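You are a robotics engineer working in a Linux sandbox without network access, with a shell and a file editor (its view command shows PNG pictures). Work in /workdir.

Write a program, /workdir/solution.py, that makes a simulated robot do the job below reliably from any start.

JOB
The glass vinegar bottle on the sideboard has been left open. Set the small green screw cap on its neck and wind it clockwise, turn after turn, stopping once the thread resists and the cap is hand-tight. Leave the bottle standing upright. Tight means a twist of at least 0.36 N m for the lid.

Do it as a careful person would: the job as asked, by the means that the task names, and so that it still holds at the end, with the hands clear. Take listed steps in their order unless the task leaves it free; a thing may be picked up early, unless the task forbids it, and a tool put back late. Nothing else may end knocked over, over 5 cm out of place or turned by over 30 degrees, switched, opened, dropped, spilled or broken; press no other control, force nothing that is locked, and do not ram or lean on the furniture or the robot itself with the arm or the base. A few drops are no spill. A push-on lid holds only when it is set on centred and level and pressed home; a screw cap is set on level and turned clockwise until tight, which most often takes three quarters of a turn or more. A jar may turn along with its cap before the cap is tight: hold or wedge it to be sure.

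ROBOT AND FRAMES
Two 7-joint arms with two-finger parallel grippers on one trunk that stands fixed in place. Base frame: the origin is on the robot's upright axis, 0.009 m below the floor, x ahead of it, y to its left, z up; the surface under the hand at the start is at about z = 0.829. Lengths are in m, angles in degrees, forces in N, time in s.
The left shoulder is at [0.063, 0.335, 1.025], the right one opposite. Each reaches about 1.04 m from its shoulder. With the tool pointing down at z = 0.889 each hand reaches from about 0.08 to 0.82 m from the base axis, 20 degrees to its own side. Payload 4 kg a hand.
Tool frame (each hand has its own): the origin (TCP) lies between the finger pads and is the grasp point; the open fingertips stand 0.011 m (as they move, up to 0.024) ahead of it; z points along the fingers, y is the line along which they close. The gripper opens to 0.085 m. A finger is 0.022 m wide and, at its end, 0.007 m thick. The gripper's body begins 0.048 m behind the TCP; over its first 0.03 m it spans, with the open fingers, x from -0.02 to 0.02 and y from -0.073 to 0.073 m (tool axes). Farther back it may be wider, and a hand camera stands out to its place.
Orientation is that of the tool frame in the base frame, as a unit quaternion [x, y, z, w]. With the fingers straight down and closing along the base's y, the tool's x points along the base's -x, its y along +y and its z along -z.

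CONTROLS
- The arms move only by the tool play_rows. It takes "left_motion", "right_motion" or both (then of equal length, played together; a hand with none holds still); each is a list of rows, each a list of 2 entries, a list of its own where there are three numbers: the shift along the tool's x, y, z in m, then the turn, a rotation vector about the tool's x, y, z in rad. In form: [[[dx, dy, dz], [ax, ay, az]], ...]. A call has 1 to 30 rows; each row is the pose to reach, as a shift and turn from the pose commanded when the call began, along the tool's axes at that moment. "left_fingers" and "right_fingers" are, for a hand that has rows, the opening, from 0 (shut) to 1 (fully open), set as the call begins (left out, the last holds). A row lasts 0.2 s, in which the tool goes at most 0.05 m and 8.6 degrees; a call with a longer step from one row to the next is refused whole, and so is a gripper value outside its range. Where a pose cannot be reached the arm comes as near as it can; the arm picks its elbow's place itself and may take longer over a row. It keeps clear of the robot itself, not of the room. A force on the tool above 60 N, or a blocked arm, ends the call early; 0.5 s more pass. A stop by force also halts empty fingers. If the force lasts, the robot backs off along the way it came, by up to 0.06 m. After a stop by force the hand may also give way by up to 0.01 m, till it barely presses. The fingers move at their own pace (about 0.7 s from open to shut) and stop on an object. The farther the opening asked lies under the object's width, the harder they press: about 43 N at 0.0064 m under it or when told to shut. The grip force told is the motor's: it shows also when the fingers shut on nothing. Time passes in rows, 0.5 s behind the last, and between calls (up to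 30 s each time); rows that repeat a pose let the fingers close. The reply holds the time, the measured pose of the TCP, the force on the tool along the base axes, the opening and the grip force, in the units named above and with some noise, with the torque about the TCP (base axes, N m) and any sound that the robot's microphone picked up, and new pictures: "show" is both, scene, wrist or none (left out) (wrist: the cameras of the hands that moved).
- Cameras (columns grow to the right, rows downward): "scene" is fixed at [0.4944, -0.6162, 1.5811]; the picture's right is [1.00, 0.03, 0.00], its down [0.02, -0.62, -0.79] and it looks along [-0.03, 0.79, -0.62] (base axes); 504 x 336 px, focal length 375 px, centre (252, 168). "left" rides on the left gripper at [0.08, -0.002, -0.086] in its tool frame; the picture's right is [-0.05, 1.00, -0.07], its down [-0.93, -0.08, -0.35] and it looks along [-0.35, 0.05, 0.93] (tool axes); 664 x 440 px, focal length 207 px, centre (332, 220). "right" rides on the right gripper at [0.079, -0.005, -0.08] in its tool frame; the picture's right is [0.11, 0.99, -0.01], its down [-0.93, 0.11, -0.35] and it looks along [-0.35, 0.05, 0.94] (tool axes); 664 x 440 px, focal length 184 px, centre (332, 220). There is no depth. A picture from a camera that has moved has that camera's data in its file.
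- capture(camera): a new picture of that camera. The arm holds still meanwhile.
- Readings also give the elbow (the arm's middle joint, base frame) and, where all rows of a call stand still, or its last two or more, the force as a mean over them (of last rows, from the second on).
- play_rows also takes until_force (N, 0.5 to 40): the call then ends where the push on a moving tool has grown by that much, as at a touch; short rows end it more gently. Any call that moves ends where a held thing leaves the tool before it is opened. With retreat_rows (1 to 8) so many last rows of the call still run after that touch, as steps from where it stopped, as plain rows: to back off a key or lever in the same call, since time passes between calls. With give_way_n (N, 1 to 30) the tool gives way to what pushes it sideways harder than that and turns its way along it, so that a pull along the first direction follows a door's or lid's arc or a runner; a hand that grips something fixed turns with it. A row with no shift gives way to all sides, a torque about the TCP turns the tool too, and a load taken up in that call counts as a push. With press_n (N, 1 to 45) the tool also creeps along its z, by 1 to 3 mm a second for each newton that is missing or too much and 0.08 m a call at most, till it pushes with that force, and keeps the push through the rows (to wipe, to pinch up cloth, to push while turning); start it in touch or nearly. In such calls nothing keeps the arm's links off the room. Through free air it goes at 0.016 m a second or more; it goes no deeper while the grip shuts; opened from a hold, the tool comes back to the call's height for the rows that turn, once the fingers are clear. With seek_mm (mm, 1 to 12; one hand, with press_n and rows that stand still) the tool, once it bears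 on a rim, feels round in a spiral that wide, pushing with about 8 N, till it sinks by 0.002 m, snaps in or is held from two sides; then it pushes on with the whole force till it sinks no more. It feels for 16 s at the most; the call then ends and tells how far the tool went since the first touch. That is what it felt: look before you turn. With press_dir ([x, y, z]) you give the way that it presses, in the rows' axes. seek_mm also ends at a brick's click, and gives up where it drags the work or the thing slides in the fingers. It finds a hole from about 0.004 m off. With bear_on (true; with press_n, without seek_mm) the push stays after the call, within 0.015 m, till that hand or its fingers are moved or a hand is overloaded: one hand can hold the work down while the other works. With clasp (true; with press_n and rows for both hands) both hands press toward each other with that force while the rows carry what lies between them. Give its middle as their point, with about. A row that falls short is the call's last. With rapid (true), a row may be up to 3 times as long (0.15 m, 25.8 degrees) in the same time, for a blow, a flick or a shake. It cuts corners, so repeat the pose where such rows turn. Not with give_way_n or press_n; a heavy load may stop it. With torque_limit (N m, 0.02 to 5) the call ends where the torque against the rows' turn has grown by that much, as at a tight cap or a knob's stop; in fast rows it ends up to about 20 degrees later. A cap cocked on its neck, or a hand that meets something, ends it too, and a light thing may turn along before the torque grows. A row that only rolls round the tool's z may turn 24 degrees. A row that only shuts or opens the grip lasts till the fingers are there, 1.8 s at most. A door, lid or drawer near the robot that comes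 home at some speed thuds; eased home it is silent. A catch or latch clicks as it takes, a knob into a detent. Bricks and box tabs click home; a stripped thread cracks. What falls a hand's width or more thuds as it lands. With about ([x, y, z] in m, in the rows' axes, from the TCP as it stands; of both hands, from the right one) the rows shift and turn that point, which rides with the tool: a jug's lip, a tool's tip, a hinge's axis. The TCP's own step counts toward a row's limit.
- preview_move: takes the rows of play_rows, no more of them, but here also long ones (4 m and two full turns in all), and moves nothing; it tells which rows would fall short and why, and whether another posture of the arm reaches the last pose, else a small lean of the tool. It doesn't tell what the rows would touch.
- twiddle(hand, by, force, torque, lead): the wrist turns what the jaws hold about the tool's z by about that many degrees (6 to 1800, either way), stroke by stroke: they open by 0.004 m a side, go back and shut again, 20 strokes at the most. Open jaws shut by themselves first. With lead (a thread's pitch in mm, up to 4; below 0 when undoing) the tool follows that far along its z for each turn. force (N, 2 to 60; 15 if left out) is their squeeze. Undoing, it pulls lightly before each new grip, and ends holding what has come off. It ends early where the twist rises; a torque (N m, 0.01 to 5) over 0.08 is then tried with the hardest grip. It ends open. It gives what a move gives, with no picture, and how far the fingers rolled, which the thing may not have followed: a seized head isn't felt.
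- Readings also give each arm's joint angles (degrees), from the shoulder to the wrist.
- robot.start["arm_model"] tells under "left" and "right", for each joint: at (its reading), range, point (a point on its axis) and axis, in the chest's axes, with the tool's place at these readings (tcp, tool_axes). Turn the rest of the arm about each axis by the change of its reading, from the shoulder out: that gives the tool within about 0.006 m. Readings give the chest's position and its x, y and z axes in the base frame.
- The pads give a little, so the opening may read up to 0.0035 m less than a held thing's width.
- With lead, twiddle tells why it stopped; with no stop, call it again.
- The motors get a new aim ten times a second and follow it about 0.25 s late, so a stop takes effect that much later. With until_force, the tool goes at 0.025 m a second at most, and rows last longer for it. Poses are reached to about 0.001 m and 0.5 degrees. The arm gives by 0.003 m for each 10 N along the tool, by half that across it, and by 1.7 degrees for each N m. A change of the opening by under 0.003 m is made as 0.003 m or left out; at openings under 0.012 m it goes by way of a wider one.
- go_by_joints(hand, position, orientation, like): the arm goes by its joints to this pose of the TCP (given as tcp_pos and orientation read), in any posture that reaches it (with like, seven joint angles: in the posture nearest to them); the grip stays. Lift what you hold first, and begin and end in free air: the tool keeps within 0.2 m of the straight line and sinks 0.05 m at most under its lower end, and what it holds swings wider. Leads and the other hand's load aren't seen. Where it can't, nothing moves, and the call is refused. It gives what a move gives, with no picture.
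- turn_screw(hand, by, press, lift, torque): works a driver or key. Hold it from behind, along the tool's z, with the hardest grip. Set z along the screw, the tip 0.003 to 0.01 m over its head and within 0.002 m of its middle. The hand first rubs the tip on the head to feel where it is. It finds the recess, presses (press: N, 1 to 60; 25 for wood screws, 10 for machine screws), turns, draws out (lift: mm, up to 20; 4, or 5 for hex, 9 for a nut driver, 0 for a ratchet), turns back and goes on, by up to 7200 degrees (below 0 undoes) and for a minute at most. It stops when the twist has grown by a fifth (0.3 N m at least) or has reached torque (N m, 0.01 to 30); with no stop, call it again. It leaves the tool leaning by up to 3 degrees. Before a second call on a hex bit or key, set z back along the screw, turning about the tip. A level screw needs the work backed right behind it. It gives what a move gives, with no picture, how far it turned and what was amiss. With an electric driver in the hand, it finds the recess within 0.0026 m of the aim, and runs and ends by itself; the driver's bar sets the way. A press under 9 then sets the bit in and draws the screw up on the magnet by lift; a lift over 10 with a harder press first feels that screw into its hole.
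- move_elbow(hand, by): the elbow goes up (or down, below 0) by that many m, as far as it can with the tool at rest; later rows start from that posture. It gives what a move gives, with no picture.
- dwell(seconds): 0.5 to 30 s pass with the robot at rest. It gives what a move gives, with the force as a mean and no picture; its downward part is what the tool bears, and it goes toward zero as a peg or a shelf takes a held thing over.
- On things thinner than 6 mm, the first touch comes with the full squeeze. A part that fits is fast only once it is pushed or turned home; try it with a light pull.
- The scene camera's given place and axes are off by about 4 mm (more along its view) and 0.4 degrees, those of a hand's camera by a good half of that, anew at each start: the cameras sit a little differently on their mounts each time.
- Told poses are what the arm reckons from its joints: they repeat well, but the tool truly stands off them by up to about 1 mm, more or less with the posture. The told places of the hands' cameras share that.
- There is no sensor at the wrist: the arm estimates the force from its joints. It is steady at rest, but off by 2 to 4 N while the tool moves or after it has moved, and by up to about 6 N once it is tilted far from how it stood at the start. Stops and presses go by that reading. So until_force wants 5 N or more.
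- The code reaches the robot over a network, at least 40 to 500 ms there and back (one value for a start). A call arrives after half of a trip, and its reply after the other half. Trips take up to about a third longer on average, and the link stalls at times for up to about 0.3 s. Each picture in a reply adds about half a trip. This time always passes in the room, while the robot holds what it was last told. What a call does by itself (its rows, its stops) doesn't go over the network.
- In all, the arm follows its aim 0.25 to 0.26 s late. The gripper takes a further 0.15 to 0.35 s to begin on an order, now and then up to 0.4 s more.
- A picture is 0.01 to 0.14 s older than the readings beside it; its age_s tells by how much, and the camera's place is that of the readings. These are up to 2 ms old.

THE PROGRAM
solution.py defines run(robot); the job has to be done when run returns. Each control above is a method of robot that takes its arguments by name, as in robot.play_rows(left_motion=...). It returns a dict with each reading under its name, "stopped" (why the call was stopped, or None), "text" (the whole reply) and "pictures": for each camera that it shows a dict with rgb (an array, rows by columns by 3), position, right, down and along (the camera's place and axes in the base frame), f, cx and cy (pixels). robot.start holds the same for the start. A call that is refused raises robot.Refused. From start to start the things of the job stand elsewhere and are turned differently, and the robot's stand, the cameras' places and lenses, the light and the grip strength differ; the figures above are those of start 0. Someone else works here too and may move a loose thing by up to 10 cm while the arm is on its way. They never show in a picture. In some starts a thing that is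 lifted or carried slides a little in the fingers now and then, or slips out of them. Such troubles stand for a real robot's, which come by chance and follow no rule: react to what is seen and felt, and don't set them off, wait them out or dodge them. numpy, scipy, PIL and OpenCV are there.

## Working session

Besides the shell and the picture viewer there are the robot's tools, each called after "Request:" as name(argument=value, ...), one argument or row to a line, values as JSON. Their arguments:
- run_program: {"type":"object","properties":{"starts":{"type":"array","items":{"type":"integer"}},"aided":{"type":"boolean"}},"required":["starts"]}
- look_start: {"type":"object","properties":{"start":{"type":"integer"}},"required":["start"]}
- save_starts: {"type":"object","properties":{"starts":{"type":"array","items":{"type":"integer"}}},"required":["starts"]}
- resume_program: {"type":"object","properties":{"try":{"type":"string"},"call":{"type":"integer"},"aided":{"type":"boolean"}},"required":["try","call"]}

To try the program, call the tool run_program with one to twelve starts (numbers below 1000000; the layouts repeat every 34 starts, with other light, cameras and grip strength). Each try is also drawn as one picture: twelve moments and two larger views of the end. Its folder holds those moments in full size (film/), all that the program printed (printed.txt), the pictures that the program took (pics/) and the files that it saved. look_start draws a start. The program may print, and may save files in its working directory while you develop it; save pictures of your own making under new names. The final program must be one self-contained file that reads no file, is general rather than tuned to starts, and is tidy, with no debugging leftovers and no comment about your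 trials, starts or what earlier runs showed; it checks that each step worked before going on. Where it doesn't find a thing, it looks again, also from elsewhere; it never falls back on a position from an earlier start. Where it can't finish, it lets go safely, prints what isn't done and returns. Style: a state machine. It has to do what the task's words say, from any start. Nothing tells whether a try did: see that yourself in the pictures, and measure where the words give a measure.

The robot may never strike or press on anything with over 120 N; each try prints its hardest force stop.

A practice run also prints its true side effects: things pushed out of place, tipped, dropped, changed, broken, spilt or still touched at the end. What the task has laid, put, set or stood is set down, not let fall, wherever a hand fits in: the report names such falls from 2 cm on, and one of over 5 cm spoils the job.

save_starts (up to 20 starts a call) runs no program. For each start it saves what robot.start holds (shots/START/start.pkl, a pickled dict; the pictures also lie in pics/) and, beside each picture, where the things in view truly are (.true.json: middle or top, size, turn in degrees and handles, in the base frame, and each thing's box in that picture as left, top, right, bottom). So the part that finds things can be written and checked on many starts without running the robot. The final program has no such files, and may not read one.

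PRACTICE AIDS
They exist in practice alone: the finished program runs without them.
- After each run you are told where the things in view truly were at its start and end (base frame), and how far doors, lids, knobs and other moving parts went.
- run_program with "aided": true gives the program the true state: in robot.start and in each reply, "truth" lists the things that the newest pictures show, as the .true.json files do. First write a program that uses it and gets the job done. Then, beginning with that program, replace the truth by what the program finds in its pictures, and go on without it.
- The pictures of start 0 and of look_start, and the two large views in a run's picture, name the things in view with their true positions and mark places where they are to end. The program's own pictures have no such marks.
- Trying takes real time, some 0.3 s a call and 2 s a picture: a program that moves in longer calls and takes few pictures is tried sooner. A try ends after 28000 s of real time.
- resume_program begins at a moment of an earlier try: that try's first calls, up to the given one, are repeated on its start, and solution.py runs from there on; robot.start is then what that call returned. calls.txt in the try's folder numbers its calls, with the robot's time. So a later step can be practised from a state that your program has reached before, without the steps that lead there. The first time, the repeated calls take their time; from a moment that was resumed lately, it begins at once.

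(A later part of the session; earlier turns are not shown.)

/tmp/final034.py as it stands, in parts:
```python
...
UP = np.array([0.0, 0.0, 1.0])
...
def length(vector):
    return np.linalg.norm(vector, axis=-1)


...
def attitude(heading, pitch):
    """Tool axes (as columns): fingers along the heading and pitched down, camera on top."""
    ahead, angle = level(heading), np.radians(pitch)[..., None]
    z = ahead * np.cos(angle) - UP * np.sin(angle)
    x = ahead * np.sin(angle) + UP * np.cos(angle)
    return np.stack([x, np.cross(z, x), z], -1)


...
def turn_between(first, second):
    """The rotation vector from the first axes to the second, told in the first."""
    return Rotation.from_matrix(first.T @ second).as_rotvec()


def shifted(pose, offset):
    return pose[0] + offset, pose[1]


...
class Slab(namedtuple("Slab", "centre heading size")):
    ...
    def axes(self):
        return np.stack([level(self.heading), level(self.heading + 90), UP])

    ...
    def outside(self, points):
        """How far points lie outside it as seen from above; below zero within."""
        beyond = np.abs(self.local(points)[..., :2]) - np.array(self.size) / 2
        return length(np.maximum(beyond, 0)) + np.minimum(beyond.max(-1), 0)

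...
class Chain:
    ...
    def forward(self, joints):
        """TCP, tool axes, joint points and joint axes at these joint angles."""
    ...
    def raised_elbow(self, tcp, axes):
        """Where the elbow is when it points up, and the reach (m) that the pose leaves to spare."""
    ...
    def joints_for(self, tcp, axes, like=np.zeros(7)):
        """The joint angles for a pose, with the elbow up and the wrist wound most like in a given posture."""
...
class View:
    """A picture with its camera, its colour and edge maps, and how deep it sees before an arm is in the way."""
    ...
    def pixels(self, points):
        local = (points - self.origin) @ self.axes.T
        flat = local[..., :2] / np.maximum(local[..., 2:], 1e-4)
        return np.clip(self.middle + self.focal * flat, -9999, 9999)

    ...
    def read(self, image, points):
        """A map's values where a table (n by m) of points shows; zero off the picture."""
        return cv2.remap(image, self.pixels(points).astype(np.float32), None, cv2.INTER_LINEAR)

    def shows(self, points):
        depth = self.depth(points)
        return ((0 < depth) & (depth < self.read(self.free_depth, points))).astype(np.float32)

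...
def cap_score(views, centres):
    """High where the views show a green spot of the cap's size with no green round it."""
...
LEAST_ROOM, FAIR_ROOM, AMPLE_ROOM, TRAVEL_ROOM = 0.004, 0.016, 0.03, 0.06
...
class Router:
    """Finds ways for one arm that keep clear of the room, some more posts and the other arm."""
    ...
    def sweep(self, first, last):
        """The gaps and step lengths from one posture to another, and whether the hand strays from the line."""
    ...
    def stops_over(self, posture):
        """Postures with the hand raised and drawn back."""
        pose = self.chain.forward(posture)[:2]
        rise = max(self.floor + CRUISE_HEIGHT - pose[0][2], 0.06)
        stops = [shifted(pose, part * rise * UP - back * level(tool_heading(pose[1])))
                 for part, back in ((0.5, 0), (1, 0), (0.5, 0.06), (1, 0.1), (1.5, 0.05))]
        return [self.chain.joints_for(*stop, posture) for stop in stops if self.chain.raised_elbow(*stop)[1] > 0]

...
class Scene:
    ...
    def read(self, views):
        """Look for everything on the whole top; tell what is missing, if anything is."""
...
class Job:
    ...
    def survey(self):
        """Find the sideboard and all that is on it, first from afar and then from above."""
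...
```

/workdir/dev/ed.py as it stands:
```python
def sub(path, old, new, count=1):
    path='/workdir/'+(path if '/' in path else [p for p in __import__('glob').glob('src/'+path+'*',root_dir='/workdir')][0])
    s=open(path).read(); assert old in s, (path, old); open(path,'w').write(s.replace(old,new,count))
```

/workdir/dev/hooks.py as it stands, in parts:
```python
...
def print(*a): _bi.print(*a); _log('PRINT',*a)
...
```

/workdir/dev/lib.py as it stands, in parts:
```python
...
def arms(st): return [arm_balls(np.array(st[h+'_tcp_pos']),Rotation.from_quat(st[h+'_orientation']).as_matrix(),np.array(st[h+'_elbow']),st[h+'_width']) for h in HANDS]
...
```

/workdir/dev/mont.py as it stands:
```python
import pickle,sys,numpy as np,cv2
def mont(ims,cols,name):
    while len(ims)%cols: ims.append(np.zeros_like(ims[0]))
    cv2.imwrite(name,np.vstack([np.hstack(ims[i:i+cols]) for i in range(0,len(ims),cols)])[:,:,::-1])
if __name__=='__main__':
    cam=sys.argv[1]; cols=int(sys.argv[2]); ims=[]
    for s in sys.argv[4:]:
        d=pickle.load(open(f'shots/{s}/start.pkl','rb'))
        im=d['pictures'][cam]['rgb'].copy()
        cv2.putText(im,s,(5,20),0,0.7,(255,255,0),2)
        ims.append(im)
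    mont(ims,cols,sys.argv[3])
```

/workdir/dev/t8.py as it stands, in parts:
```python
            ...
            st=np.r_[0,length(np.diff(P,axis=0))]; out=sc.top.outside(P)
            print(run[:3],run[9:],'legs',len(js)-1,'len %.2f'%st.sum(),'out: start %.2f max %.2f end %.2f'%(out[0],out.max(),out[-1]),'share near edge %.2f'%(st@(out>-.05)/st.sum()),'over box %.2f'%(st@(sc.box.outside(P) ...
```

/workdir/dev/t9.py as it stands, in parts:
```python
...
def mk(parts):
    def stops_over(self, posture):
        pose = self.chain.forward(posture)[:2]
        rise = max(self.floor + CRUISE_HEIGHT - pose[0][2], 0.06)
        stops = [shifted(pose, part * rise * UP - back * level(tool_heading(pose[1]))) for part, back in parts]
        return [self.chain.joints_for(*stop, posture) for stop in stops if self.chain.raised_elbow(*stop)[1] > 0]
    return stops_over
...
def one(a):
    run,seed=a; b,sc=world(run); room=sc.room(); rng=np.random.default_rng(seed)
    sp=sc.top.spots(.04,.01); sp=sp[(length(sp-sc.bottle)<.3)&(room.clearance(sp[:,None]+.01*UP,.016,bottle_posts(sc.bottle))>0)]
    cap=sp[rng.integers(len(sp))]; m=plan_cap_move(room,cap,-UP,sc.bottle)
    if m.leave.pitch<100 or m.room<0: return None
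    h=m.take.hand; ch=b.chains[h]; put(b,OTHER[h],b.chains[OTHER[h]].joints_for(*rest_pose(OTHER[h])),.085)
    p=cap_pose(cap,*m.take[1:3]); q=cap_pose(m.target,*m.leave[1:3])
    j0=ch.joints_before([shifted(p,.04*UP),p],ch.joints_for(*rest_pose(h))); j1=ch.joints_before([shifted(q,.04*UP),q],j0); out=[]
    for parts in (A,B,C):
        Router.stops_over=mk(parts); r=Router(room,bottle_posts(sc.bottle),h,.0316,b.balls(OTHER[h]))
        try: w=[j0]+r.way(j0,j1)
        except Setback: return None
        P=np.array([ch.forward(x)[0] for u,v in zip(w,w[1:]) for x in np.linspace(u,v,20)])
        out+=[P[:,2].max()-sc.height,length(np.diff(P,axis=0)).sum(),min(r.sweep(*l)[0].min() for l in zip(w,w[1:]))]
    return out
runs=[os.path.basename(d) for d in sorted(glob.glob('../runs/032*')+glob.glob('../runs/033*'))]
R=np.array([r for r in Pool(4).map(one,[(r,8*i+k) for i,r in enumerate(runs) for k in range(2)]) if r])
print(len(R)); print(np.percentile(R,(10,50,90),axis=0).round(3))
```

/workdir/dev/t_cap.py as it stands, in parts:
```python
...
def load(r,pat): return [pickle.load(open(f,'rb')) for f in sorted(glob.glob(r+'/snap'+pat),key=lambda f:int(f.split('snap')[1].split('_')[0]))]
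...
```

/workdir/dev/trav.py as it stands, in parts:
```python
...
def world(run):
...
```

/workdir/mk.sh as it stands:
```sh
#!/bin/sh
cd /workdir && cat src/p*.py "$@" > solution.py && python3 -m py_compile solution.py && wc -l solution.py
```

```bash
cd /workdir; python3 - <<'E'
s=open('dev/t9.py').read()
a=s.index('def mk'); b=s.index('def one')
s=s[:a]+'''class R2(Router):
    RISE=.05; N=4
    def stops_along(self, first, last):
        (tcp, axes), (goal, goal_axes) = (self.chain.forward(p)[:2] for p in (first, last))
        turn=turn_between(axes,goal_axes); out=[]
        for part in np.linspace(0,1,self.N):
            stop=(tcp+part*(goal-tcp)+self.RISE*UP, axes@Rotation.from_rotvec(part*turn).as_matrix())
            if self.chain.raised_elbow(*stop)[1]>0: out.append(self.chain.joints_for(*stop, first+part*(last-first)))
        return out
    def cheapest(self,postures,least):
        return Router.cheapest(self,postures+self.stops_along(*postures[:2]),least)
class R3(R2):
    def cost(self, first, last, least):
        z=np.mean([self.chain.forward(p)[0][2] for p in (first,(first+last)/2,last)])-self.floor
        return R2.cost(self,first,last,least)+10*z*self.sweep(first,last)[1].sum()
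'''+s[b:]
s=s.replace("for parts in (A,B,C):","for K in (Router,R2,R3):").replace("Router.stops_over=mk(parts); r=Router(","r=K(")
s=s.replace("    return out\nruns","    return out+[m.take.heading,m.leave.heading,*j0[4:],*j1[4:]]\nruns")+"np.set_printoptions(suppress=True,linewidth=200); print(R[:,[0,3,6,8]+list(range(9,17))].round(2))\n"
open('dev/t9.py','w').write(s.replace("np.percentile(R,","np.percentile(R[:,:9],"))
E
cd dev; time python3 t9.py
```

```text
27
[[0.079 0.111 0.012 0.079 0.111 0.012 0.079 0.111 0.012]
 [0.31  0.615 0.042 0.186 0.294 0.042 0.186 0.278 0.038]
 [0.434 1.036 0.045 0.433 1.034 0.045 0.313 0.731 0.045]]
[[   0.31    0.19    0.19    0.01   10.   -160.    -29.87  -29.73   18.02   26.88   35.66  131.66]
 [   0.43    0.12    0.12    0.04  -20.   -100.     13.33  -44.77   -4.1    29.86   92.02   67.85]
 [   0.31    0.12    0.12    0.05    0.     90.     -5.98  -38.35    2.55  -31.45   88.68  -77.33]
 [   0.43    0.19    0.19    0.04  -10.    -90.    110.76   39.88 -141.91  -32.52   79.59  -88.07]
 [   0.31    0.19    0.19    0.04  -15.    150.     92.89   37.29 -119.65   28.75   64.1   116.36]
 [   0.19    0.19    0.19    0.01   40.   -150.     62.96   60.59  -89.12   26.32   62.46  123.95]
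 [   0.31    0.19    0.12    0.04  -10.    -90.      2.53  -43.2    -0.84   29.25   96.59   66.37]
 [   0.34    0.29    0.18    0.03    0.   -110.    -12.03  -39.56    4.88 -146.87  -75.82  -98.86]
 [   0.31    0.19    0.12    0.03  -75.    130.    -70.59   54.39  102.41  -17.14   53.36 -146.65]
 [   0.07    0.07    0.07    0.01  -95.     90.    -60.62   79.51   91.51  -31.83   76.6   -98.79]
 [   0.19    0.19    0.19    0.02  -65.    100.    124.44  -69.06  -16.68  146.74  -58.78  140.58]
 [   0.19    0.19    0.19    0.04   35.    -90.     78.     60.68 -137.11   26.68  100.76   57.23]
 [   0.31    0.31    0.31    0.03  -10.   -120.    -44.53  -32.95   25.76 -148.63  -89.26 -103.09]
 [   0.31    0.19    0.12    0.04   30.    100.     10.94  -43.99   -3.51   27.84   96.62   60.4 ]
 [   0.43    0.43    0.43    0.04   40.    110.    -52.54  -39.08   25.88  -31.18   90.78  -75.98]
 [   0.43    0.43    0.32    0.03   60.    -30.    -34.    -49.91    7.61   27.08   94.89   57.03]
 [   0.07    0.07    0.07    0.01   50.   -140.    -83.27   42.12  112.01  -17.92   55.66 -144.8 ]
 [   0.55    0.55    0.45    0.02  -30.     10.    115.16  -64.99  -13.91    6.9    85.25   10.55]
 [   0.1     0.1     0.1     0.05  -10.    140.    107.34   35.79 -133.92   31.07   71.25  105.36]
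 [   0.19    0.12    0.12    0.05  -20.    100.    -11.86  -28.33    7.22  -31.05   71.85 -105.25]
 [   0.31    0.31    0.31    0.05    0.   -130.    -56.48  -34.69   33.02 -147.23  -77.3   -92.28]
 [   0.31    0.31    0.21    0.03  -10.   -130.    -35.97  -34.86   18.9  -147.78  -83.05  -90.85]
 [   0.07    0.07    0.07    0.01   75.    -90.     51.71   97.43 -125.01   25.94   94.08   52.94]
 [   0.44    0.44    0.12    0.04  -35.     60.     72.58  -56.26  -11.7   -20.58   87.15  -35.81]
 [   0.19    0.19    0.19    0.05  -30.     20.     94.88  -60.34   -7.88   -2.18   95.38   -3.68]
 [   0.09    0.09    0.09    0.04  -10.    130.    -93.2    49.01  136.34  -32.21   82.85  -80.95]
 [   0.19    0.19    0.19    0.04   10.    110.     65.79  -54.78  -11.9   -25.12   85.79  -46.43]]
real	0m27.539s
user	0m50.167s
sys	0m1.698s
```

```bash
cd /workdir; python3 - <<'E'
s=open('dev/t9.py').read()
a=s.index('class R3'); b=s.index('def one')
s=s[:a]+'''KS=[type('K',(R2,),dict(RISE=r,N=n)) for r,n in((.05,5),(.05,6),(.08,5),(.03,6))]
'''+s[b:]
s=s.replace("for K in (Router,R2,R3):","for K in KS:").replace("R[:,:9]","R[:,:12]")
s=s[:s.index("np.set_printoptions")].replace("print(len(R));","np.set_printoptions(suppress=True,linewidth=200);print(len(R),R[:,:12].mean(0).round(3));")
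open('dev/t9.py','w').write(s)
E
cd dev; time python3 t9.py
```

```text
27 [0.189 0.417 0.035 0.197 0.419 0.035 0.196 0.436 0.035 0.194 0.41  0.035]
[[0.079 0.111 0.012 0.079 0.111 0.012 0.079 0.111 0.012 0.079 0.111 0.012]
 [0.186 0.294 0.041 0.186 0.292 0.041 0.147 0.292 0.041 0.186 0.285 0.041]
 [0.31  0.789 0.045 0.359 0.809 0.045 0.315 0.821 0.045 0.363 0.835 0.045]]
real	0m32.977s
user	1m0.796s
sys	0m1.547s
```

```bash
cd /workdir; cp -r src /tmp/src034; cd dev; python3 - <<'E'
from ed import sub
sub('p0','''def straight(first, last, step=0.036, angle=7.0):''','''def partway(first, last, part):
    turn = Rotation.from_rotvec(part * turn_between(first[1], last[1]))
    return first[0] + part * (last[0] - first[0]), first[1] @ turn.as_matrix()


def straight(first, last, step=0.036, angle=7.0):''')
sub('p0','''    return [(first[0] + part * (last[0] - first[0]), first[1] @ Rotation.from_rotvec(part * turn).as_matrix())
            for part in np.arange(1, count + 1) / count]''','''    return [partway(first, last, part) for part in np.arange(1, count + 1) / count]''')
sub('p3','''    def stops_among(self''','''    def stops_along(self, first, last):
        """Postures with the hand a little above its straight way from one posture to another."""
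        ends = [shifted(self.chain.forward(posture), TRAVEL_ROOM * UP) for posture in (first, last)]
        stops = [(partway(*ends, part), first + part * (last - first)) for part in np.linspace(0, 1, 5)]
        return [self.chain.joints_for(*stop, like) for stop, like in stops if self.chain.raised_elbow(*stop)[1] > 0]

    def stops_among(self''')
sub('p3','''*self.stops_over(first), *self.stops_over(last)]''','''*self.stops_over(first), *self.stops_over(last), *self.stops_along(first, last)]''')
sub('p6','''else min(twists[-4:])''','''else np.median(twists)''')
sub('p6','''        """Wind the cap clockwise, stroke after stroke, until the thread resists."""''','''        """Wind the cap clockwise, stroke after stroke, until the twist tops the aim or the pads slide round it."""''')
E
cd ..; ./mk.sh; diff /tmp/final034.py solution.py; awk 'length>120' solution.py; cat dev/flip.py; cat dev/fault.py
```

```text
1635 solution.py
88a89,93
> def partway(first, last, part):
>     turn = Rotation.from_rotvec(part * turn_between(first[1], last[1]))
>     return first[0] + part * (last[0] - first[0]), first[1] @ turn.as_matrix()
> 
> 
93,94c98
<     return [(first[0] + part * (last[0] - first[0]), first[1] @ Rotation.from_rotvec(part * turn).as_matrix())
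<             for part in np.arange(1, count + 1) / count]
---
>     return [partway(first, last, part) for part in np.arange(1, count + 1) / count]
863a868,873
>     def stops_along(self, first, last):
>         """Postures with the hand a little above its straight way from one posture to another."""
>         ends = [shifted(self.chain.forward(posture), TRAVEL_ROOM * UP) for posture in (first, last)]
>         stops = [(partway(*ends, part), first + part * (last - first)) for part in np.linspace(0, 1, 5)]
>         return [self.chain.joints_for(*stop, like) for stop, like in stops if self.chain.raised_elbow(*stop)[1] > 0]
> 
887c897
<                     *self.stops_over(first), *self.stops_over(last)]
---
>                     *self.stops_over(first), *self.stops_over(last), *self.stops_along(first, last)]
1541c1551
<         """Wind the cap clockwise, stroke after stroke, until the thread resists."""
---
>         """Wind the cap clockwise, stroke after stroke, until the twist tops the aim or the pads slide round it."""
1549c1559
<             self.twist = twists[-1] if twists[-1] > AIMED_TWIST else min(twists[-4:])
---
>             self.twist = twists[-1] if twists[-1] > AIMED_TWIST else np.median(twists)


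_FL=[True]; _fc=Scene.follow_cap
def _fc2(s,v):
    if _FL[0]: s.cap_axis=-s.cap_axis
    try: return _fc(s,v)
    finally:
        if _FL[0]: s.cap_axis=-s.cap_axis
Scene.follow_cap=_fc2
_sd=Job.set_cap_down; _MC=[0]
def _sd2(s,*a):
    _MC[0]+=1
    if _MC[0]==1+int(1e4*s.body.robot.start['left_tcp_pos'][0])%2 and _FL[0]: _FL[0]=False; s.scene.cap_axis=UP; _log('FLIP OFF')
    return _sd(s,*a)
Job.set_cap_down=_sd2

_F={'n':0}; _st=Job.stroke
def _st2(s,a,b):
    r=_st(s,a,b); _F['n']+=a>b
    if _F['n']==2 and a>b: return r+[0.7]
    if _F['n']==3+int(1e4*s.body.robot.start['left_tcp_pos'][0])%2*3 and a>b: raise Setback('INJECTED')
    return r
Job.stroke=_st2
_sv=Job.survey
def _sv2(s):
    r=_sv(s)
    if s.surveys==1: s.scene.cap=s.scene.cap+0.07*level(s.scene.top.heading+80); s.scene.bottle=s.scene.bottle-0.05*level(heading_of(s.scene.bottle))
    return r
Job.survey=_sv2
```

```bash
cd /workdir/dev; python3 - <<'E'
from ed import sub
sub('p6','''        """Wind the cap clockwise, stroke after stroke, until the twist tops the aim or the pads slide round it."""''','''        """Wind the cap clockwise, stroke after stroke, until the thread resists.

        That is when the twist tops the aim, or stays high through a stroke while the pads slide round the cap.
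        """''')
E
cd ..; sed -i 's/def _st2(s,a,b):/def _st2(s,a,b,**k):/; s/r=_st(s,a,b);/r=_st(s,a,b,**k);/' dev/fault.py; ./mk.sh dev/hooks.py dev/flip.py; cat dev/sm
```

```text
1733 solution.py
#!/usr/bin/env python3
import sys,glob,re
for d in sorted(glob.glob('/workdir/runs/'+sys.argv[1]+'*'),key=lambda d:int(d.split('start')[1])):
    L=open(d+'/log.txt').read(); n=int(d.split('start')[1])
    st=' '.join(''.join(w[0] for w in s.split('_')) if '_' in s else s[:4] for s in re.findall(r'STATE (\w+)',L) if s not in('rest','plan'))
    seat=[len(re.findall(r'\n  #',b.split('STATE')[0])) for b in L.split('STATE seat_cap')[1:]]
    F=max(sum(float(x)**2 for x in f.split(','))**.5 for f in re.findall(r' F \[([^]]*)\]',L))
    S=re.findall(r'> stroke (\[.*\])',L)
    print(n,'L%d'%(n%34),st,'seat',seat,'ref',L.count('REFUSED'),'F%.0f'%F,'elb',max(map(int,re.findall(r'elb (\d+)',L))),S[-1] if S else '')
```

Request:
run_program(
  starts=[205,211,217,223,229,235],
  aided=true,
)

```text
start 205: the program ran to its end; ended at 463 s after 261 calls; force stops 0; side effects: none; picture: runs/043_start205/film.png
truly, at the start (base frame, m): condiment bottle middle [0.867, -0.036, 0.934], turned -110.0 degrees; box lid middle [0.545, -0.365, 0.925], turned -130.0 degrees; shoe box middle [0.545, -0.365, 0.878], turned -130.0 degrees
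truly, at the end (base frame, m): condiment bottle middle [0.867, -0.036, 0.934], turned -109.0 degrees; box lid middle [0.545, -0.365, 0.925], turned -130.0 degrees; shoe box middle [0.545, -0.365, 0.878], turned -130.0 degrees
truly, parts that move: top sideboard drawer slides from 0 (shut) to 308 (open) mm: 0 at the start, 0 to 0 on the way, 0 at the end; middle sideboard drawer slides from 0 (shut) to 308 (open) mm: 0 at the start, 0 to 0 on the way, 0 at the end
MOVE_CAP: the right arm stopped in row 4 (right hand): the held thing left the tool; the commanded pose is now the measured one
The cap is wound on by 270 degrees, to a twist of 0.67 N m.

start 211: the program ran to its end; ended at 920 s after 419 calls; force stops 0; side effects: none; picture: runs/043_start211/film.png
truly, at the start (base frame, m): condiment bottle middle [0.674, 0.16, 0.938], turned -18.0 degrees; lid middle [0.572, 0.275, 1.031], turned 39.0 degrees; cereal bowl middle [0.385, 0.209, 0.855], turned 72.0 degrees; small spray bottle trigger middle [0.528, 0.435, 1.002], turned to -0.0 degrees (shut 0.0, open 20.0); water bottle middle [0.572, 0.275, 0.928], turned 39.0 degrees; lid middle [0.481, -0.198, 0.83], turned 84.0 degrees; small spray bottle middle [0.512, 0.409, 0.934], turned -122.0 degrees
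truly, at the end (base frame, m): condiment bottle middle [0.674, 0.16, 0.938], turned -18.0 degrees; lid middle [0.572, 0.275, 1.031], turned 39.0 degrees; small spray bottle trigger middle [0.528, 0.435, 1.002], turned to -0.0 degrees (shut 0.0, open 20.0); box lid middle [0.493, -0.485, 0.928], turned -78.0 degrees; small spray bottle middle [0.512, 0.409, 0.934], turned -122.0 degrees; water bottle middle [0.572, 0.275, 0.928], turned 39.0 degrees; shoe box middle [0.493, -0.485, 0.882], turned -78.0 degrees; cereal bowl middle [0.385, 0.209, 0.855], turned 72.0 degrees
truly, parts that move: small spray bottle trigger turns from 0 (shut) to 20 (open) degrees: -0 at the start, -0 to -0 on the way, -0 at the end; top sideboard drawer slides from 0 (shut) to 308 (open) mm: 0 at the start, 0 to 0 on the way, 0 at the end
MOVE_CAP: the right arm stopped in row 4 (right hand): the held thing left the tool; the commanded pose is now the measured one
MOVE_CAP: the right arm stopped (right hand): the held thing left the tool; the commanded pose is now the measured one
MOVE_CAP: the right arm stopped (right hand): the held thing left the tool; the commanded pose is now the measured one
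MOVE_CAP: the right arm stopped (right hand): the held thing left the tool; the commanded pose is now the measured one
MOVE_CAP: the right arm stopped in row 4 (right hand): the held thing left the tool; the commanded pose is now the measured one
MOVE_CAP: the left arm stopped (left hand): the held thing left the tool; the commanded pose is now the measured one
MOVE_CAP: the right arm stopped in row 3 (right hand): the held thing left the tool; the commanded pose is now the measured one
HOLD_BOTTLE: the left arm stopped (left hand): the held thing left the tool; the commanded pose is now the measured one
Not done: the cap is not on the bottle.

start 217: the program ran to its end; ended at 346 s after 217 calls; force stops 0; side effects: none; picture: runs/043_start217/film.png
truly, at the start (base frame, m): condiment bottle middle [0.904, 0.198, 0.935], turned 126.0 degrees; box lid middle [0.533, -0.225, 0.926], turned -145.0 degrees; shoe box middle [0.533, -0.225, 0.879], turned -145.0 degrees
truly, at the end (base frame, m): condiment bottle middle [0.905, 0.197, 0.935], turned 126.0 degrees; box lid middle [0.533, -0.225, 0.926], turned -145.0 degrees; shoe box middle [0.533, -0.225, 0.879], turned -145.0 degrees
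truly, parts that move: top sideboard drawer slides from 0 (shut) to 308 (open) mm: 0 at the start, 0 to 0 on the way, 0 at the end
The cap is wound on by 278 degrees, to a twist of 0.74 N m.

start 223: the program ran to its end; ended at 973 s after 439 calls; force stops 0; side effects: none; picture: runs/043_start223/film.png
truly, at the start (base frame, m): condiment bottle middle [0.593, 0.153, 0.937], turned -88.0 degrees; lid middle [0.506, 0.279, 1.03], turned 71.0 degrees; small spray bottle trigger middle [0.449, 0.437, 1.001], turned to -0.0 degrees (shut 0.0, open 20.0); water bottle middle [0.506, 0.279, 0.927], turned 71.0 degrees; cereal bowl middle [0.34, 0.276, 0.854], turned 34.0 degrees; small spray bottle middle [0.42, 0.427, 0.933], turned -161.0 degrees; lid middle [0.426, -0.195, 0.829], turned 87.0 degrees; box lid middle [0.406, -0.486, 0.928], turned -125.0 degrees
truly, at the end (base frame, m): condiment bottle middle [0.593, 0.154, 0.937], turned -88.0 degrees; lid middle [0.506, 0.279, 1.03], turned 71.0 degrees; lid middle [0.593, 0.154, 1.048], turned 132.0 degrees; box lid middle [0.406, -0.486, 0.928], turned -125.0 degrees; water bottle middle [0.506, 0.279, 0.927], turned 71.0 degrees; small spray bottle middle [0.42, 0.427, 0.933], turned -161.0 degrees; cereal bowl middle [0.34, 0.276, 0.854], turned 34.0 degrees; shoe box middle [0.406, -0.486, 0.881], turned -125.0 degrees
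truly, parts that move: small spray bottle trigger turns from 0 (shut) to 20 (open) degrees: -0 at the start, -0 to -0 on the way, -0 at the end; top sideboard drawer slides from 0 (shut) to 308 (open) mm: 0 at the start, 0 to 0 on the way, 0 at the end; middle sideboard drawer slides from 0 (shut) to 308 (open) mm: 0 at the start, 0 to 0 on the way, 0 at the end
MOVE_CAP: the right arm stopped in row 5 (right hand): the held thing left the tool; the commanded pose is now the measured one
MOVE_CAP: the right arm stopped in row 11 (right hand): the held thing left the tool; the commanded pose is now the measured one
MOVE_CAP: the left arm stopped in row 4 (left hand): the held thing left the tool; the commanded pose is now the measured one
MOVE_CAP: the left arm stopped (left hand): the held thing left the tool; the commanded pose is now the measured one
HOLD_BOTTLE: the left arm stopped (left hand): the held thing left the tool; the commanded pose is now the measured one
MOVE_CAP: the right arm stopped in row 10 (right hand): the held thing left the tool; the commanded pose is now the measured one
The cap is wound on by 286 degrees, to a twist of 0.71 N m.

start 229: the program ran to its end; ended at 915 s after 429 calls; force stops 0; side effects: none; picture: runs/043_start229/film.png
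truly, at the start (base frame, m): condiment bottle middle [0.648, 0.204, 0.94], turned 109.0 degrees; lid middle [0.566, 0.245, 1.034], turned 52.0 degrees; small spray bottle trigger middle [0.509, 0.388, 1.004], turned to -0.0 degrees (shut 0.0, open 20.0); cereal bowl middle [0.376, 0.136, 0.858], turned 141.0 degrees; lid middle [0.49, -0.242, 0.833], turned 87.0 degrees; water bottle middle [0.566, 0.245, 0.93], turned 52.0 degrees; small spray bottle middle [0.48, 0.378, 0.936], turned -161.0 degrees
truly, at the end (base frame, m): condiment bottle middle [0.649, 0.204, 0.94], turned 108.0 degrees; lid middle [0.566, 0.245, 1.034], turned 52.0 degrees; small spray bottle middle [0.48, 0.378, 0.936], turned -161.0 degrees; water bottle middle [0.566, 0.245, 0.93], turned 52.0 degrees; box lid middle [0.466, -0.589, 0.931], turned -108.0 degrees
truly, parts that move: small spray bottle trigger turns from 0 (shut) to 20 (open) degrees: -0 at the start, -0 to -0 on the way, -0 at the end
MOVE_CAP: the right arm stopped (right hand): the held thing left the tool; the commanded pose is now the measured one
PICK_CAP: the left arm stopped in row 4 (left hand): the held thing left the tool; the commanded pose is now the measured one
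SEAT_CAP: the cap does not slip over the neck
MOVE_CAP: the right arm stopped in row 12 (right hand): the held thing left the tool; the commanded pose is now the measured one
MOVE_CAP: the right arm stopped (right hand): the held thing left the tool; the commanded pose is now the measured one
SURVEY: the cap is not in sight
SURVEY: the cap is not in sight
SURVEY: the cap is not in sight
SURVEY: the cap is not in sight
SURVEY: the cap is not in sight
Not done: the cap is not on the bottle.

start 235: the program ran to its end; ended at 434 s after 216 calls; force stops 0; side effects: none; picture: runs/043_start235/film.png
truly, at the start (base frame, m): condiment bottle middle [0.886, 0.013, 0.942], turned 85.0 degrees; box lid middle [0.501, -0.244, 0.933], turned -149.0 degrees; shoe box middle [0.501, -0.244, 0.886], turned -149.0 degrees
truly, at the end (base frame, m): condiment bottle middle [0.886, 0.013, 0.942], turned 85.0 degrees; box lid middle [0.501, -0.244, 0.933], turned -149.0 degrees; shoe box middle [0.501, -0.244, 0.886], turned -149.0 degrees
The cap is wound on by 279 degrees, to a twist of 0.63 N m.
```

```bash
cd /workdir; ./mk.sh; cat > dev/picks.py <<'E'
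import glob,re,sys
for pat in sys.argv[1:]:
  for d in sorted(glob.glob('/workdir/runs/'+pat+'*')):
    try: L=open(d+'/log.txt').read()
    except: continue
    print('==',d[14:])
    for b in L.split('STATE '):
        if b.startswith(('move_cap','pick_cap')) and "_fingers': 0.0" in b:
            i=b.index("_fingers': 0.0"); pre=b[:i]; post=b[i:]
            tr=re.findall(r'\.pkl (\[.*\]) tilt (\d+) yaw (\S+)',pre)[-1]; ax=re.findall(r'follow_cap \w+ axis (\[[^]]*\]) err (.*)',pre)[-1]
            m=re.search(r'(\[[^]]*\]) hd (\S+) p (\S+)',post)
            print(b[:4],re.findall(r'#(\d+)',pre)[-1],'tilt',tr[1],'ax',ax[0].replace(' ',''),'err',ax[1].replace(' ',''),'hd',m[2],'p',m[3],'w',' '.join(re.findall(r' w (\S+)',post)[:6]),'LOST' if 'left the tool' in post else '')
E
python3 dev/picks.py 043
```

```text
1638 solution.py
== 043_start205
move 30 tilt 0 ax [0.0,0.0,1.0] err [1.1,-1.1] hd -10.0 p 29.9 w 31.2 20.0 LOST
move 70 tilt 180 ax [-0.0,-0.0,-1.0] err [1.9,-0.3] hd -10.1 p 30.4 w 30.7 30.7 30.7 30.7 30.7 30.7 
move 90 tilt 90 ax [0.34,0.94,0.0] err [0.4,-0.6] hd -15.0 p 55.1 w 18.0 18.0 18.0 18.0 18.0 18.0 
move 109 tilt 90 ax [-0.87,0.5,0.0] err [0.4,-0.4] hd -24.9 p 29.6 w 31.5 31.5 31.5 31.5 31.5 31.5 
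pick 129 tilt 0 ax [0.0,0.0,1.0] err [1.4,-1.2] hd -4.7 p 37.1 w 31.2 31.2 
== 043_start211
move 32 tilt 0 ax [0.0,0.0,1.0] err [0.9,-0.5] hd -29.7 p 30.2 w 31.5 31.5 31.5 31.5 31.2 31.2 
move 53 tilt 90 ax [0.77,0.64,0.0] err [0.4,-0.5] hd 34.6 p 65.0 w 32.5 0.0 LOST
move 82 tilt 90 ax [0.94,0.34,0.0] err [-0.0,-1.1] hd -64.9 p 37.0 w 18.1 18.1 18.1 18.1 18.1 18.1 
move 104 tilt 90 ax [0.94,-0.34,0.0] err [0.3,-0.3] hd -104.7 p 64.8 w 18.1 18.1 18.1 18.1 18.1 18.1 
move 122 tilt 90 ax [-0.87,0.5,0.0] err [0.4,-0.3] hd -35.2 p 29.8 w 31.2 31.2 6.5 LOST
move 153 tilt 180 ax [-0.0,-0.0,-1.0] err [0.3,-1.0] hd -25.0 p 29.7 w 31.5 31.5 31.5 31.2 31.2 31.2 
move 175 tilt 90 ax [-0.87,-0.5,0.0] err [-0.8,-0.7] hd 29.7 p 64.9 w 30.8 30.8 30.4 0.0 LOST
move 206 tilt 180 ax [-0.0,-0.0,-1.0] err [0.9,-0.0] hd -20.0 p 30.3 w 30.8 30.8 30.8 30.8 30.8 30.8 
move 227 tilt 90 ax [-0.87,-0.5,0.0] err [-0.7,-0.9] hd 29.8 p 64.9 w 30.8 30.8 30.8 0.0 LOST
move 258 tilt 180 ax [-0.0,-0.0,-1.0] err [-0.1,-1.0] hd -20.0 p 30.0 w 31.2 31.2 31.2 31.2 31.2 31.2 
move 279 tilt 90 ax [-0.87,-0.5,0.0] err [0.2,-0.3] hd 29.7 p 64.6 w 31.2 31.2 31.2 31.2 31.2 31.2 
move 298 tilt 90 ax [-0.98,0.17,0.0] err [-0.7,-0.8] hd -20.2 p 29.9 w 32.5 32.5 32.5 0.0 LOST
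move 331 tilt 154 ax [-0.0,-0.0,-1.0] err [-20.4,-8.2] hd -10.1 p 30.3 w 31.5 31.5 31.5 31.5 31.5 0.0 LOST
move 365 tilt 111 ax [-0.0,-0.0,-1.0] err [131.4,-50.0] hd -15.0 p 30.0 w 31.5 31.5 31.5 0.0 LOST
pick 397 tilt 0 ax [0.0,0.0,1.0] err [0.9,-0.0] hd -44.6 p 45.1 w 31.2 31.2 
== 043_start217
move 33 tilt 0 ax [0.0,0.0,1.0] err [1.1,-1.3] hd -19.8 p 30.1 w 31.3 31.3 31.3 31.3 31.3 31.3 
move 55 tilt 90 ax [0.0,1.0,0.0] err [-1.5,-0.3] hd -85.2 p 29.9 w 32.3 32.3 32.3 32.3 32.3 32.3 
pick 72 tilt 0 ax [0.0,0.0,1.0] err [0.2,-1.4] hd -20.1 p 45.3 w 31.3 31.3 
== 043_start223
move 33 tilt 0 ax [0.0,0.0,1.0] err [1.2,-1.5] hd -40.0 p 29.8 w 31.3 31.3 31.3 12.7 LOST
move 67 tilt 180 ax [-0.0,-0.0,-1.0] err [0.7,-1.1] hd -25.1 p 30.0 w 31.6 31.6 31.6 0.0 LOST
move 103 tilt 180 ax [-0.0,-0.0,-1.0] err [1.0,0.1] hd -9.9 p 30.0 w 31.3 0.0 LOST
move 130 tilt 180 ax [-0.0,-0.0,-1.0] err [0.9,-0.6] hd -10.2 p 29.8 w 30.8 30.8 30.8 30.8 30.8 30.8 
move 150 tilt 90 ax [0.0,1.0,0.0] err [0.7,-0.1] hd -85.2 p 75.0 w 32.1 32.1 32.1 30.8 30.8 30.8 
move 166 tilt 90 ax [-0.87,0.5,0.0] err [0.2,0.3] hd -10.0 p 30.0 w 34.8 34.8 34.8 11.6 LOST
pick 196 tilt 0 ax [0.0,0.0,1.0] err [0.5,-0.3] hd -45.1 p 55.1 w 31.6 31.6 
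move 229 tilt 90 ax [-0.0,-1.0,0.0] err [-0.7,-1.3] hd 85.1 p 36.8 w 31.6 31.6 31.6 31.3 0.0 LOST
move 265 tilt 90 ax [-0.98,0.17,0.0] err [-0.2,-0.8] hd -4.9 p 29.7 w 33.5 33.5 33.5 32.1 32.1 32.1 
pick 289 tilt 0 ax [0.0,0.0,1.0] err [0.7,0.1] hd -40.3 p 55.0 w 31.6 31.6 
== 043_start229
move 34 tilt 0 ax [0.0,0.0,1.0] err [0.5,-0.8] hd -40.1 p 30.0 w 31.2 31.2 31.2 31.2 31.2 0.0 LOST
pick 70 tilt 180 ax [-0.0,-0.0,-1.0] err [-0.3,-1.2] hd -55.3 p 55.1 w 30.8 0.0 LOST
pick 96 tilt 180 ax [-0.0,-0.0,-1.0] err [-0.4,-0.5] hd -55.3 p 55.0 w 30.8 30.8 
move 176 tilt 180 ax [-0.0,-0.0,-1.0] err [0.4,0.1] hd -50.0 p 30.2 w 31.2 31.2 31.2 30.8 30.8 30.8 
move 200 tilt 180 ax [-0.0,-0.0,-1.0] err [0.6,-1.2] hd -49.9 p 30.0 w 31.2 31.2 31.2 31.2 0.0 LOST
move 234 tilt 180 ax [-0.0,-0.0,-1.0] err [-0.1,-0.7] hd -20.0 p 30.2 w 31.6 31.2 31.2 31.2 31.2 31.2 
move 255 tilt 90 ax [-0.87,-0.5,0.0] err [-0.3,-0.4] hd 25.1 p 65.0 w 31.6 31.6 31.6 31.6 31.6 31.6 
move 274 tilt 90 ax [-0.98,0.17,0.0] err [0.4,-1.2] hd -15.0 p 30.5 w 31.2 31.2 0.0 LOST
== 043_start235
move 33 tilt 0 ax [0.0,0.0,1.0] err [0.5,0.1] hd -14.9 p 30.0 w 31.6 31.6 31.6 31.2 31.2 31.2 
move 55 tilt 88 ax [-0.77,0.64,0.0] err [0.6,0.4] hd -34.9 p 30.0 w 32.0 32.0 30.8 30.8 30.8 30.8 
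pick 72 tilt 0 ax [0.0,0.0,1.0] err [0.6,0.6] hd -15.2 p 36.8 w 31.2 31.2 
```

```bash
cd /workdir; cat dev/slide.py; cat > dev/slide2.py <<'E'
import glob,re,sys,pickle,numpy as np
from scipy.spatial.transform import Rotation as R
from lib import attitude
out=[]
for d in sorted(glob.glob('/workdir/runs/0[234]*')):
    try: L=open(d+'/log.txt').read()
    except: continue
    B=L.split('STATE ')
    for i,b in enumerate(B):
        if b.startswith('seat_cap') and B[i-2].startswith('pick_cap') and '.pkl' in b:
            p=B[i-2]; k=p.index("_fingers': 0.0")
            tr=re.findall(r'\.pkl (\[.*\]) tilt (\d+)',p[:k]); t1=re.search(r'(snap\S+pkl) (\[.*\]) tilt (\d+)',b)
            if not tr or not t1: continue
            m=re.search(r'(\[[^]]*\]) hd (\S+) p (\S+)',p[k:]); A0=attitude(float(m[2]),0.0)
            st=pickle.load(open(d+'/'+t1[1],'rb'))['state']; h='left' if 'left' in t1[1] else 'right'
            A=R.from_quat(st[h+'_orientation']).as_matrix()@attitude(0.0,float(m[3])).T@attitude(0.,0.)
            s=(np.array(eval(t1[2]))-st[h+'_tcp_pos'])@A-(np.array(eval(tr[-1][0]))-eval(m[1]))@A0
            out.append((d[14:].replace('start',''),round(float(m[3])),(1000*s).round().astype(int).tolist(),t1[3],L.count('PRINT') - 1))
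print(len(out)); print('run pitch slide(up,side,fwd) tilt setbacks')
for o in out:
    if max(map(abs,o[2]))>1 or int(o[3])>1 or o[4]: print(*o)
E
cd dev; python3 slide2.py
```

```text
from lib import *
import sys
for r in sum([sorted(glob.glob(a)) for a in sys.argv[1:]],[]):
    last=None; out=[]
    for f in sorted(glob.glob(r+'/snap*.pkl'),key=lambda f:int(f.split('snap')[1].split('_')[0])):
        d=pickle.load(open(f,'rb')); s=d['state']; h=f.split('/')[-1].split('_')[1]
        if h not in HANDS or not 0.02<s[h+'_width']<0.036: continue
        R=Rotation.from_quat(s[h+'_orientation']).as_matrix(); o=(np.array(d['truth']['cap']['centre'])-s[h+'_tcp_pos'])@R*1000
        if last is None or length(o-last)>1.5: out.append('t%.0f %s tilt%d'%(s['time_s'],o.round(0),d['truth']['cap']['tilt'])); last=o
    print(r[8:],' | '.join(out))
73
run pitch slide(up,side,fwd) tilt setbacks
020_102 55 [0, 0, 1] 0 9
020_102 55 [5, 0, 0] 2 9
020_104 37 [2, 0, -5] 16 0
020_106 55 [0, 1, 0] 0 12
021_102 55 [1, 0, 0] 0 1
021_108 55 [-1, -2, -2] 1 0
021_112 45 [-1, -1, 0] 1 9
021_112 45 [0, -1, -1] 0 9
021_112 45 [-1, 0, 0] 0 9
021_112 45 [0, 0, 0] 0 9
021_112 45 [0, -1, 0] 0 9
021_112 45 [-1, 0, 0] 0 9
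021_112 45 [-1, 0, 1] 0 9
021_112 45 [-1, -1, 0] 0 9
021_112 45 [0, 0, 0] 1 9
021_114 30 [0, 1, 1] 0 11
023_114 30 [0, 0, 0] 3 1
024_119 30 [0, 1, 0] 0 -1
024_121 55 [0, 0, -1] 0 -1
024_122 45 [0, 1, -1] 1 -1
024_123 46 [0, -1, 0] 1 -1
024_127 55 [-1, -1, 0] 0 -1
025_119 30 [0, 1, -2] 4 0
028_103 37 [0, 0, 0] 0 1
028_129 65 [0, 1, 0] 1 4
029_105 37 [1, 1, -2] 8 1
029_124 55 [-1, 0, 0] 1 2
030_114 30 [0, 0, 0] 1 5
032_127 55 [0, 0, 0] 1 1
032_128 45 [2, 0, -1] 4 0
032_132 45 [-1, 1, -2] 1 0
032_133 37 [1, -1, 0] 4 0
033_136 55 [4, 0, -1] 1 0
033_152 75 [0, 1, -1] 0 1
033_161 55 [0, -2, 0] 0 0
033_162 45 [2, -1, -3] 4 2
033_163 55 [0, -2, -1] 0 0
043_205 37 [1, 1, 1] 3 1
043_217 45 [2, 1, -1] 2 0
043_223 55 [0, 0, 0] 1 6
043_229 55 [1, 0, -4] 178 10
043_235 37 [2, -1, -1] 3 0
```

```bash
cd /workdir; cat > dev/falls.py <<'E'
from trav import *
import os
rows=[]
for d in sorted(glob.glob('/workdir/runs/0[234]*')):
    try: L=open(d+'/log.txt').read(); assert 'left the tool' in L; b,sc=world(os.path.basename(d))
    except Exception as e: continue
    for m in re.finditer(r'#(\d+) t\d+ \w [^\n]*?(\[[^]]*\]) hd[^\n]*\n   TEXT[^\n]*left the tool',L):
        p=np.array(eval(m[2])); n=re.search(r'_(?:pick|move)_cap.pkl[^\n]*\n  > find_cap n1 (\[[^]]*\])',L[m.end():]); ax=re.search(r'follow_cap \w+ axis (\[[^]]*\])',L[m.end():])
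        q=n and np.array(eval(n[1]))
        rows.append((p[2]-sc.height,d[14:].replace('start',''),m[1],'edge %.2f'%-sc.top.outside(p),'GONE' if n is None else 'went %.2f axis z %.0f'%(length((q-p)[:2]),eval(ax[1])[2] if ax else 9)))
for r in sorted(rows): print('%.2f'%r[0],*r[1:])
E
cd dev; python3 falls.py; python3 t3.py | head -1
```

```text
0.04 029_114 199 edge 0.17 went 0.07 axis z 9
0.06 029_114 167 edge 0.19 went 0.01 axis z 9
0.06 029_114 381 edge 0.17 GONE
0.06 043_223 104 edge 0.13 went 0.01 axis z -1
0.06 029_114 136 edge 0.17 went 0.04 axis z 9
0.06 043_211 54 edge 0.21 went 0.01 axis z 0
0.06 021_102 32 edge 0.20 went 0.01 axis z 9
0.06 043_205 31 edge 0.19 went 0.06 axis z -1
0.06 043_229 71 edge 0.16 went 0.03 axis z -1
0.06 030_114 179 edge 0.11 went 0.03 axis z 1
0.07 043_211 337 edge 0.10 went 0.11 axis z -1
0.07 043_211 178 edge 0.15 went 0.02 axis z -1
0.07 043_211 230 edge 0.15 went 0.01 axis z -1
0.07 028_129 161 edge 0.13 went 0.05 axis z 9
0.08 043_229 40 edge 0.21 went 0.06 axis z -1
0.09 043_229 205 edge 0.18 went 0.03 axis z -1
0.11 043_223 37 edge 0.20 went 0.08 axis z -1
0.11 043_223 71 edge 0.12 went 0.06 axis z -1
0.11 043_223 169 edge 0.13 went 0.09 axis z 1
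0.11 033_162 82 edge 0.11 went 0.05 axis z 1
0.11 043_229 276 edge 0.17 GONE
0.11 029_105 72 edge 0.17 went 0.02 axis z 9
0.11 043_211 124 edge 0.20 went 0.06 axis z -1
0.12 029_114 285 edge 0.15 went 0.08 axis z 9
0.12 030_114 140 edge 0.09 went 0.02 axis z 0
0.12 032_127 30 edge 0.17 went 0.06 axis z 1
0.13 043_211 302 edge 0.17 went 0.15 axis z -1
0.16 028_103 113 edge 0.15 went 0.01 axis z 9
0.16 028_129 246 edge 0.10 went 0.01 axis z 9
0.16 029_124 148 edge 0.20 went 0.37 axis z 9
0.17 043_211 399 edge 0.13 GONE
0.18 043_223 198 edge 0.16 went 0.07 axis z 0
0.18 028_129 36 edge 0.12 went 0.06 axis z 9
0.19 043_211 369 edge 0.20 went 0.04 axis z 1
0.21 020_102 136 edge 0.21 GONE
0.21 033_162 54 edge 0.15 went 0.14 axis z 1
0.21 030_114 108 edge 0.12 went 0.00 axis z -1
0.22 043_223 234 edge 0.15 went 0.10 axis z 0
0.26 030_114 43 edge 0.18 went 0.10 axis z -1
0.27 030_114 75 edge 0.08 went 0.04 axis z -1
0.27 023_114 41 edge 0.18 went 0.17 axis z 9
0.43 028_114 56 edge 0.20 GONE
(array([-1,  0,  1,  2,  3,  4,  5,  9]), array([23, 18, 12, 24, 25,  4,  3,  3]))
```

```bash
cd /workdir; tail -1 runs/043_start229/log.txt; grep -A2 "#27[456] " runs/043_start229/log.txt | cut -c1-170 | head -8; grep "survey.pkl" runs/043_start229/log.txt | tail -12| cut -c1-100; grep "find_cap\|find_slab" runs/043_start229/log.txt | cut -c1-90 | (head -7; echo ...; tail -4)
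```

```text
END {'bottle': ([0.649, 0.204, 0.94], 0, 108.0), 'cap': ([0.303, -0.11, 0.833], 180, -160.0)}
  #274 t613 R 1 {'right_fingers': 0.0} [0.4643, -0.1188, 0.8459] hd -15.0 p 30.5 w 31.2 F [-0.4, -2.8, 1.7] elb 8 sp 28 [65, 46, 4, 132, -79, -56, 2]
  #275 t614 R 4  [0.4644, -0.1182, 0.8867] hd -15.0 p 30.5 w 31.2 F [-1.7, -5.1, 0.7] elb 8 sp 27 [65, 39, 4, 132, -83, -55, 11]
  #276 t618 R 0  [0.4675, -0.1238, 0.9392] hd -7.2 p 50.7 w 0.0 F [-2.2, -1.8, 2.1] elb 11 sp 82 [48, 19, -3, 121, -116, -41, 74] like [49, 18, 0, 120, -120, -39, 82]
   TEXT stopped (right hand): the held thing left the tool; the commanded pose is now the measured one ['stopped (right hand): the held thing left the tool; the commanded
  cpu 1.7
  > find_cap n7 [0.4886, -0.2403, 0.8337] score 0.91 err [-1.4, 1.7, 0.7]
  > find_slab [0.505, -0.153, 0.826] 87 score 0.72
  > find_slab [0.46, -0.58, 0.951] 72 score 0.39
  > find_cap n7 [0.4886, -0.2394, 0.8355] score 0.90 err [-1.4, 2.6, 2.5]
  > find_cap n7 [0.4265, -0.1315, 0.9605] score 0.15 err [-63.5, 110.5, 127.5]
  > find_cap n9 [0.4888, -0.2408, 0.8337] score 0.91 err [-1.2, 1.2, 0.7]
  > find_slab [0.505, -0.153, 0.826] 87 score 0.78
...
```

View /workdir/runs/043_start229/film.png

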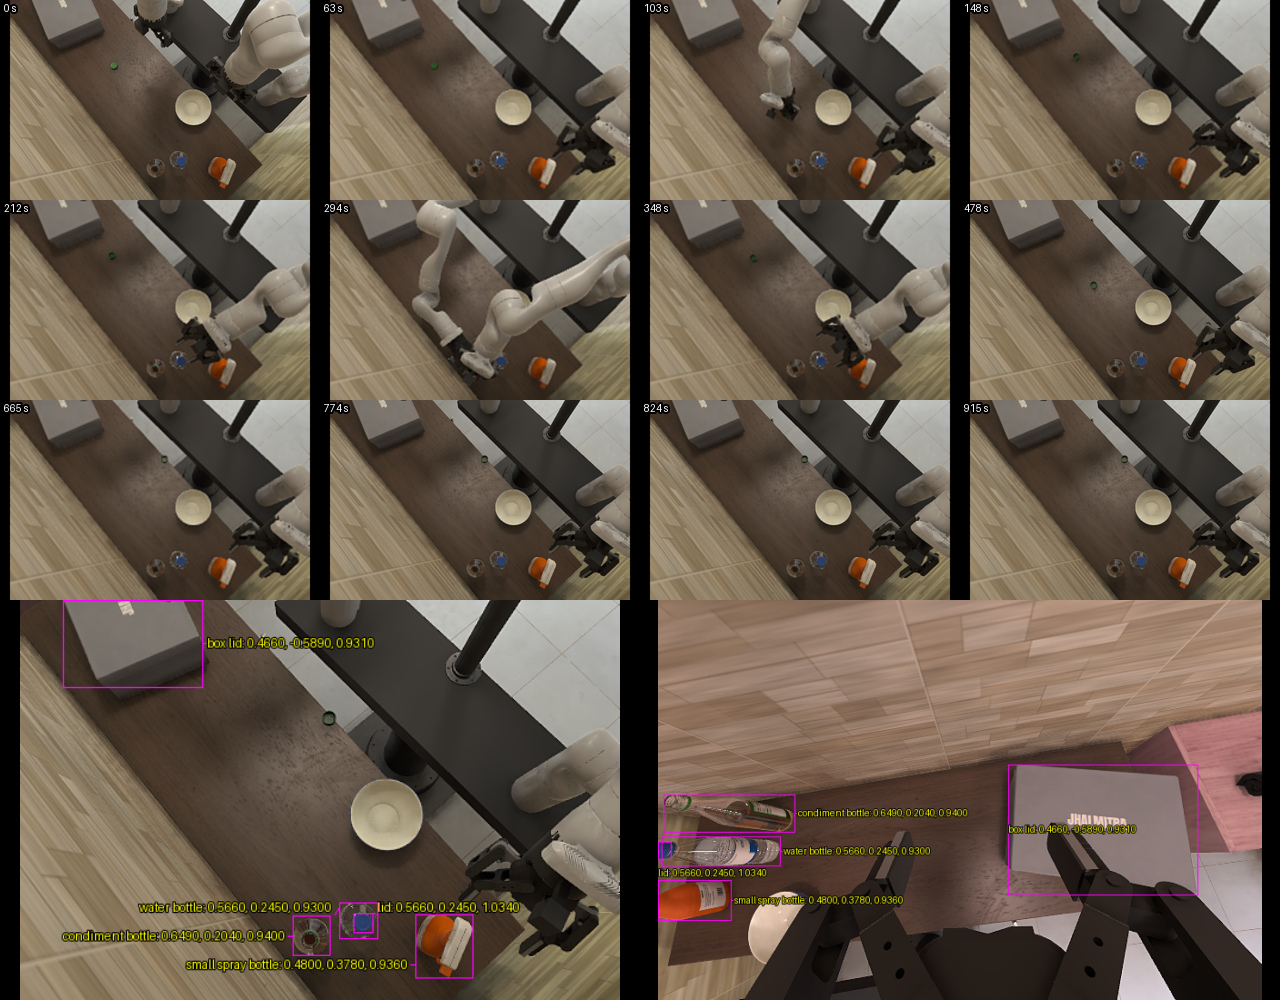

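```bash
cd /workdir/dev; cat > t10.py <<'E'
from trav import *
d='/workdir/runs/043_start229/'
fs=sorted(glob.glob(d+'snap*survey.pkl'),key=lambda f:int(f.split('snap')[1].split('_')[0]))[-20:]
cap=np.array([0.303,-0.11,0.833]); ims=[]
for f in fs:
    s=pickle.load(open(f,'rb')); v=View(s['pic'],arms(s['state'])); px=v.pixels(cap)
    print(f[len(d):],v.origin.round(2),px.round(),v.shows(cap[None,None]).item(),cap_score([v],cap[None]).round(2),v.read(v.green,cap[None,None]).round(2))
    im=cv2.resize(cv2.circle(s['pic']['rgb'].copy(),px.astype(int).tolist(),20,(255,255,0),1),(332,220)); ims.append(im)
mont(ims[-10:],4,'/tmp/t10.png')
E
python3 t10.py
```

```text
Traceback (most recent call last):
  File "/workdir/dev/t10.py", line 9, in <module>
    mont(ims[-10:],4,'/tmp/t10.png')
    ~~~~^^^^^^^^^^^^^^^^^^^^^^^^^^^^
  File "/workdir/dev/mont.py", line 4, in mont
    cv2.imwrite(name,np.vstack([np.hstack(ims[i:i+cols]) for i in range(0,len(ims),cols)])[:,:,::-1])
                     ~~~~~~~~~^^^^^^^^^^^^^^^^^^^^^^^^^^^^^^^^^^^^^^^^^^^^^^^^^^^^^^^^^^^^
ValueError: need at least one array to concatenate
```

View /tmp/t10.png

```text
The path /tmp/t10.png does not exist. Please provide a valid path.
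```

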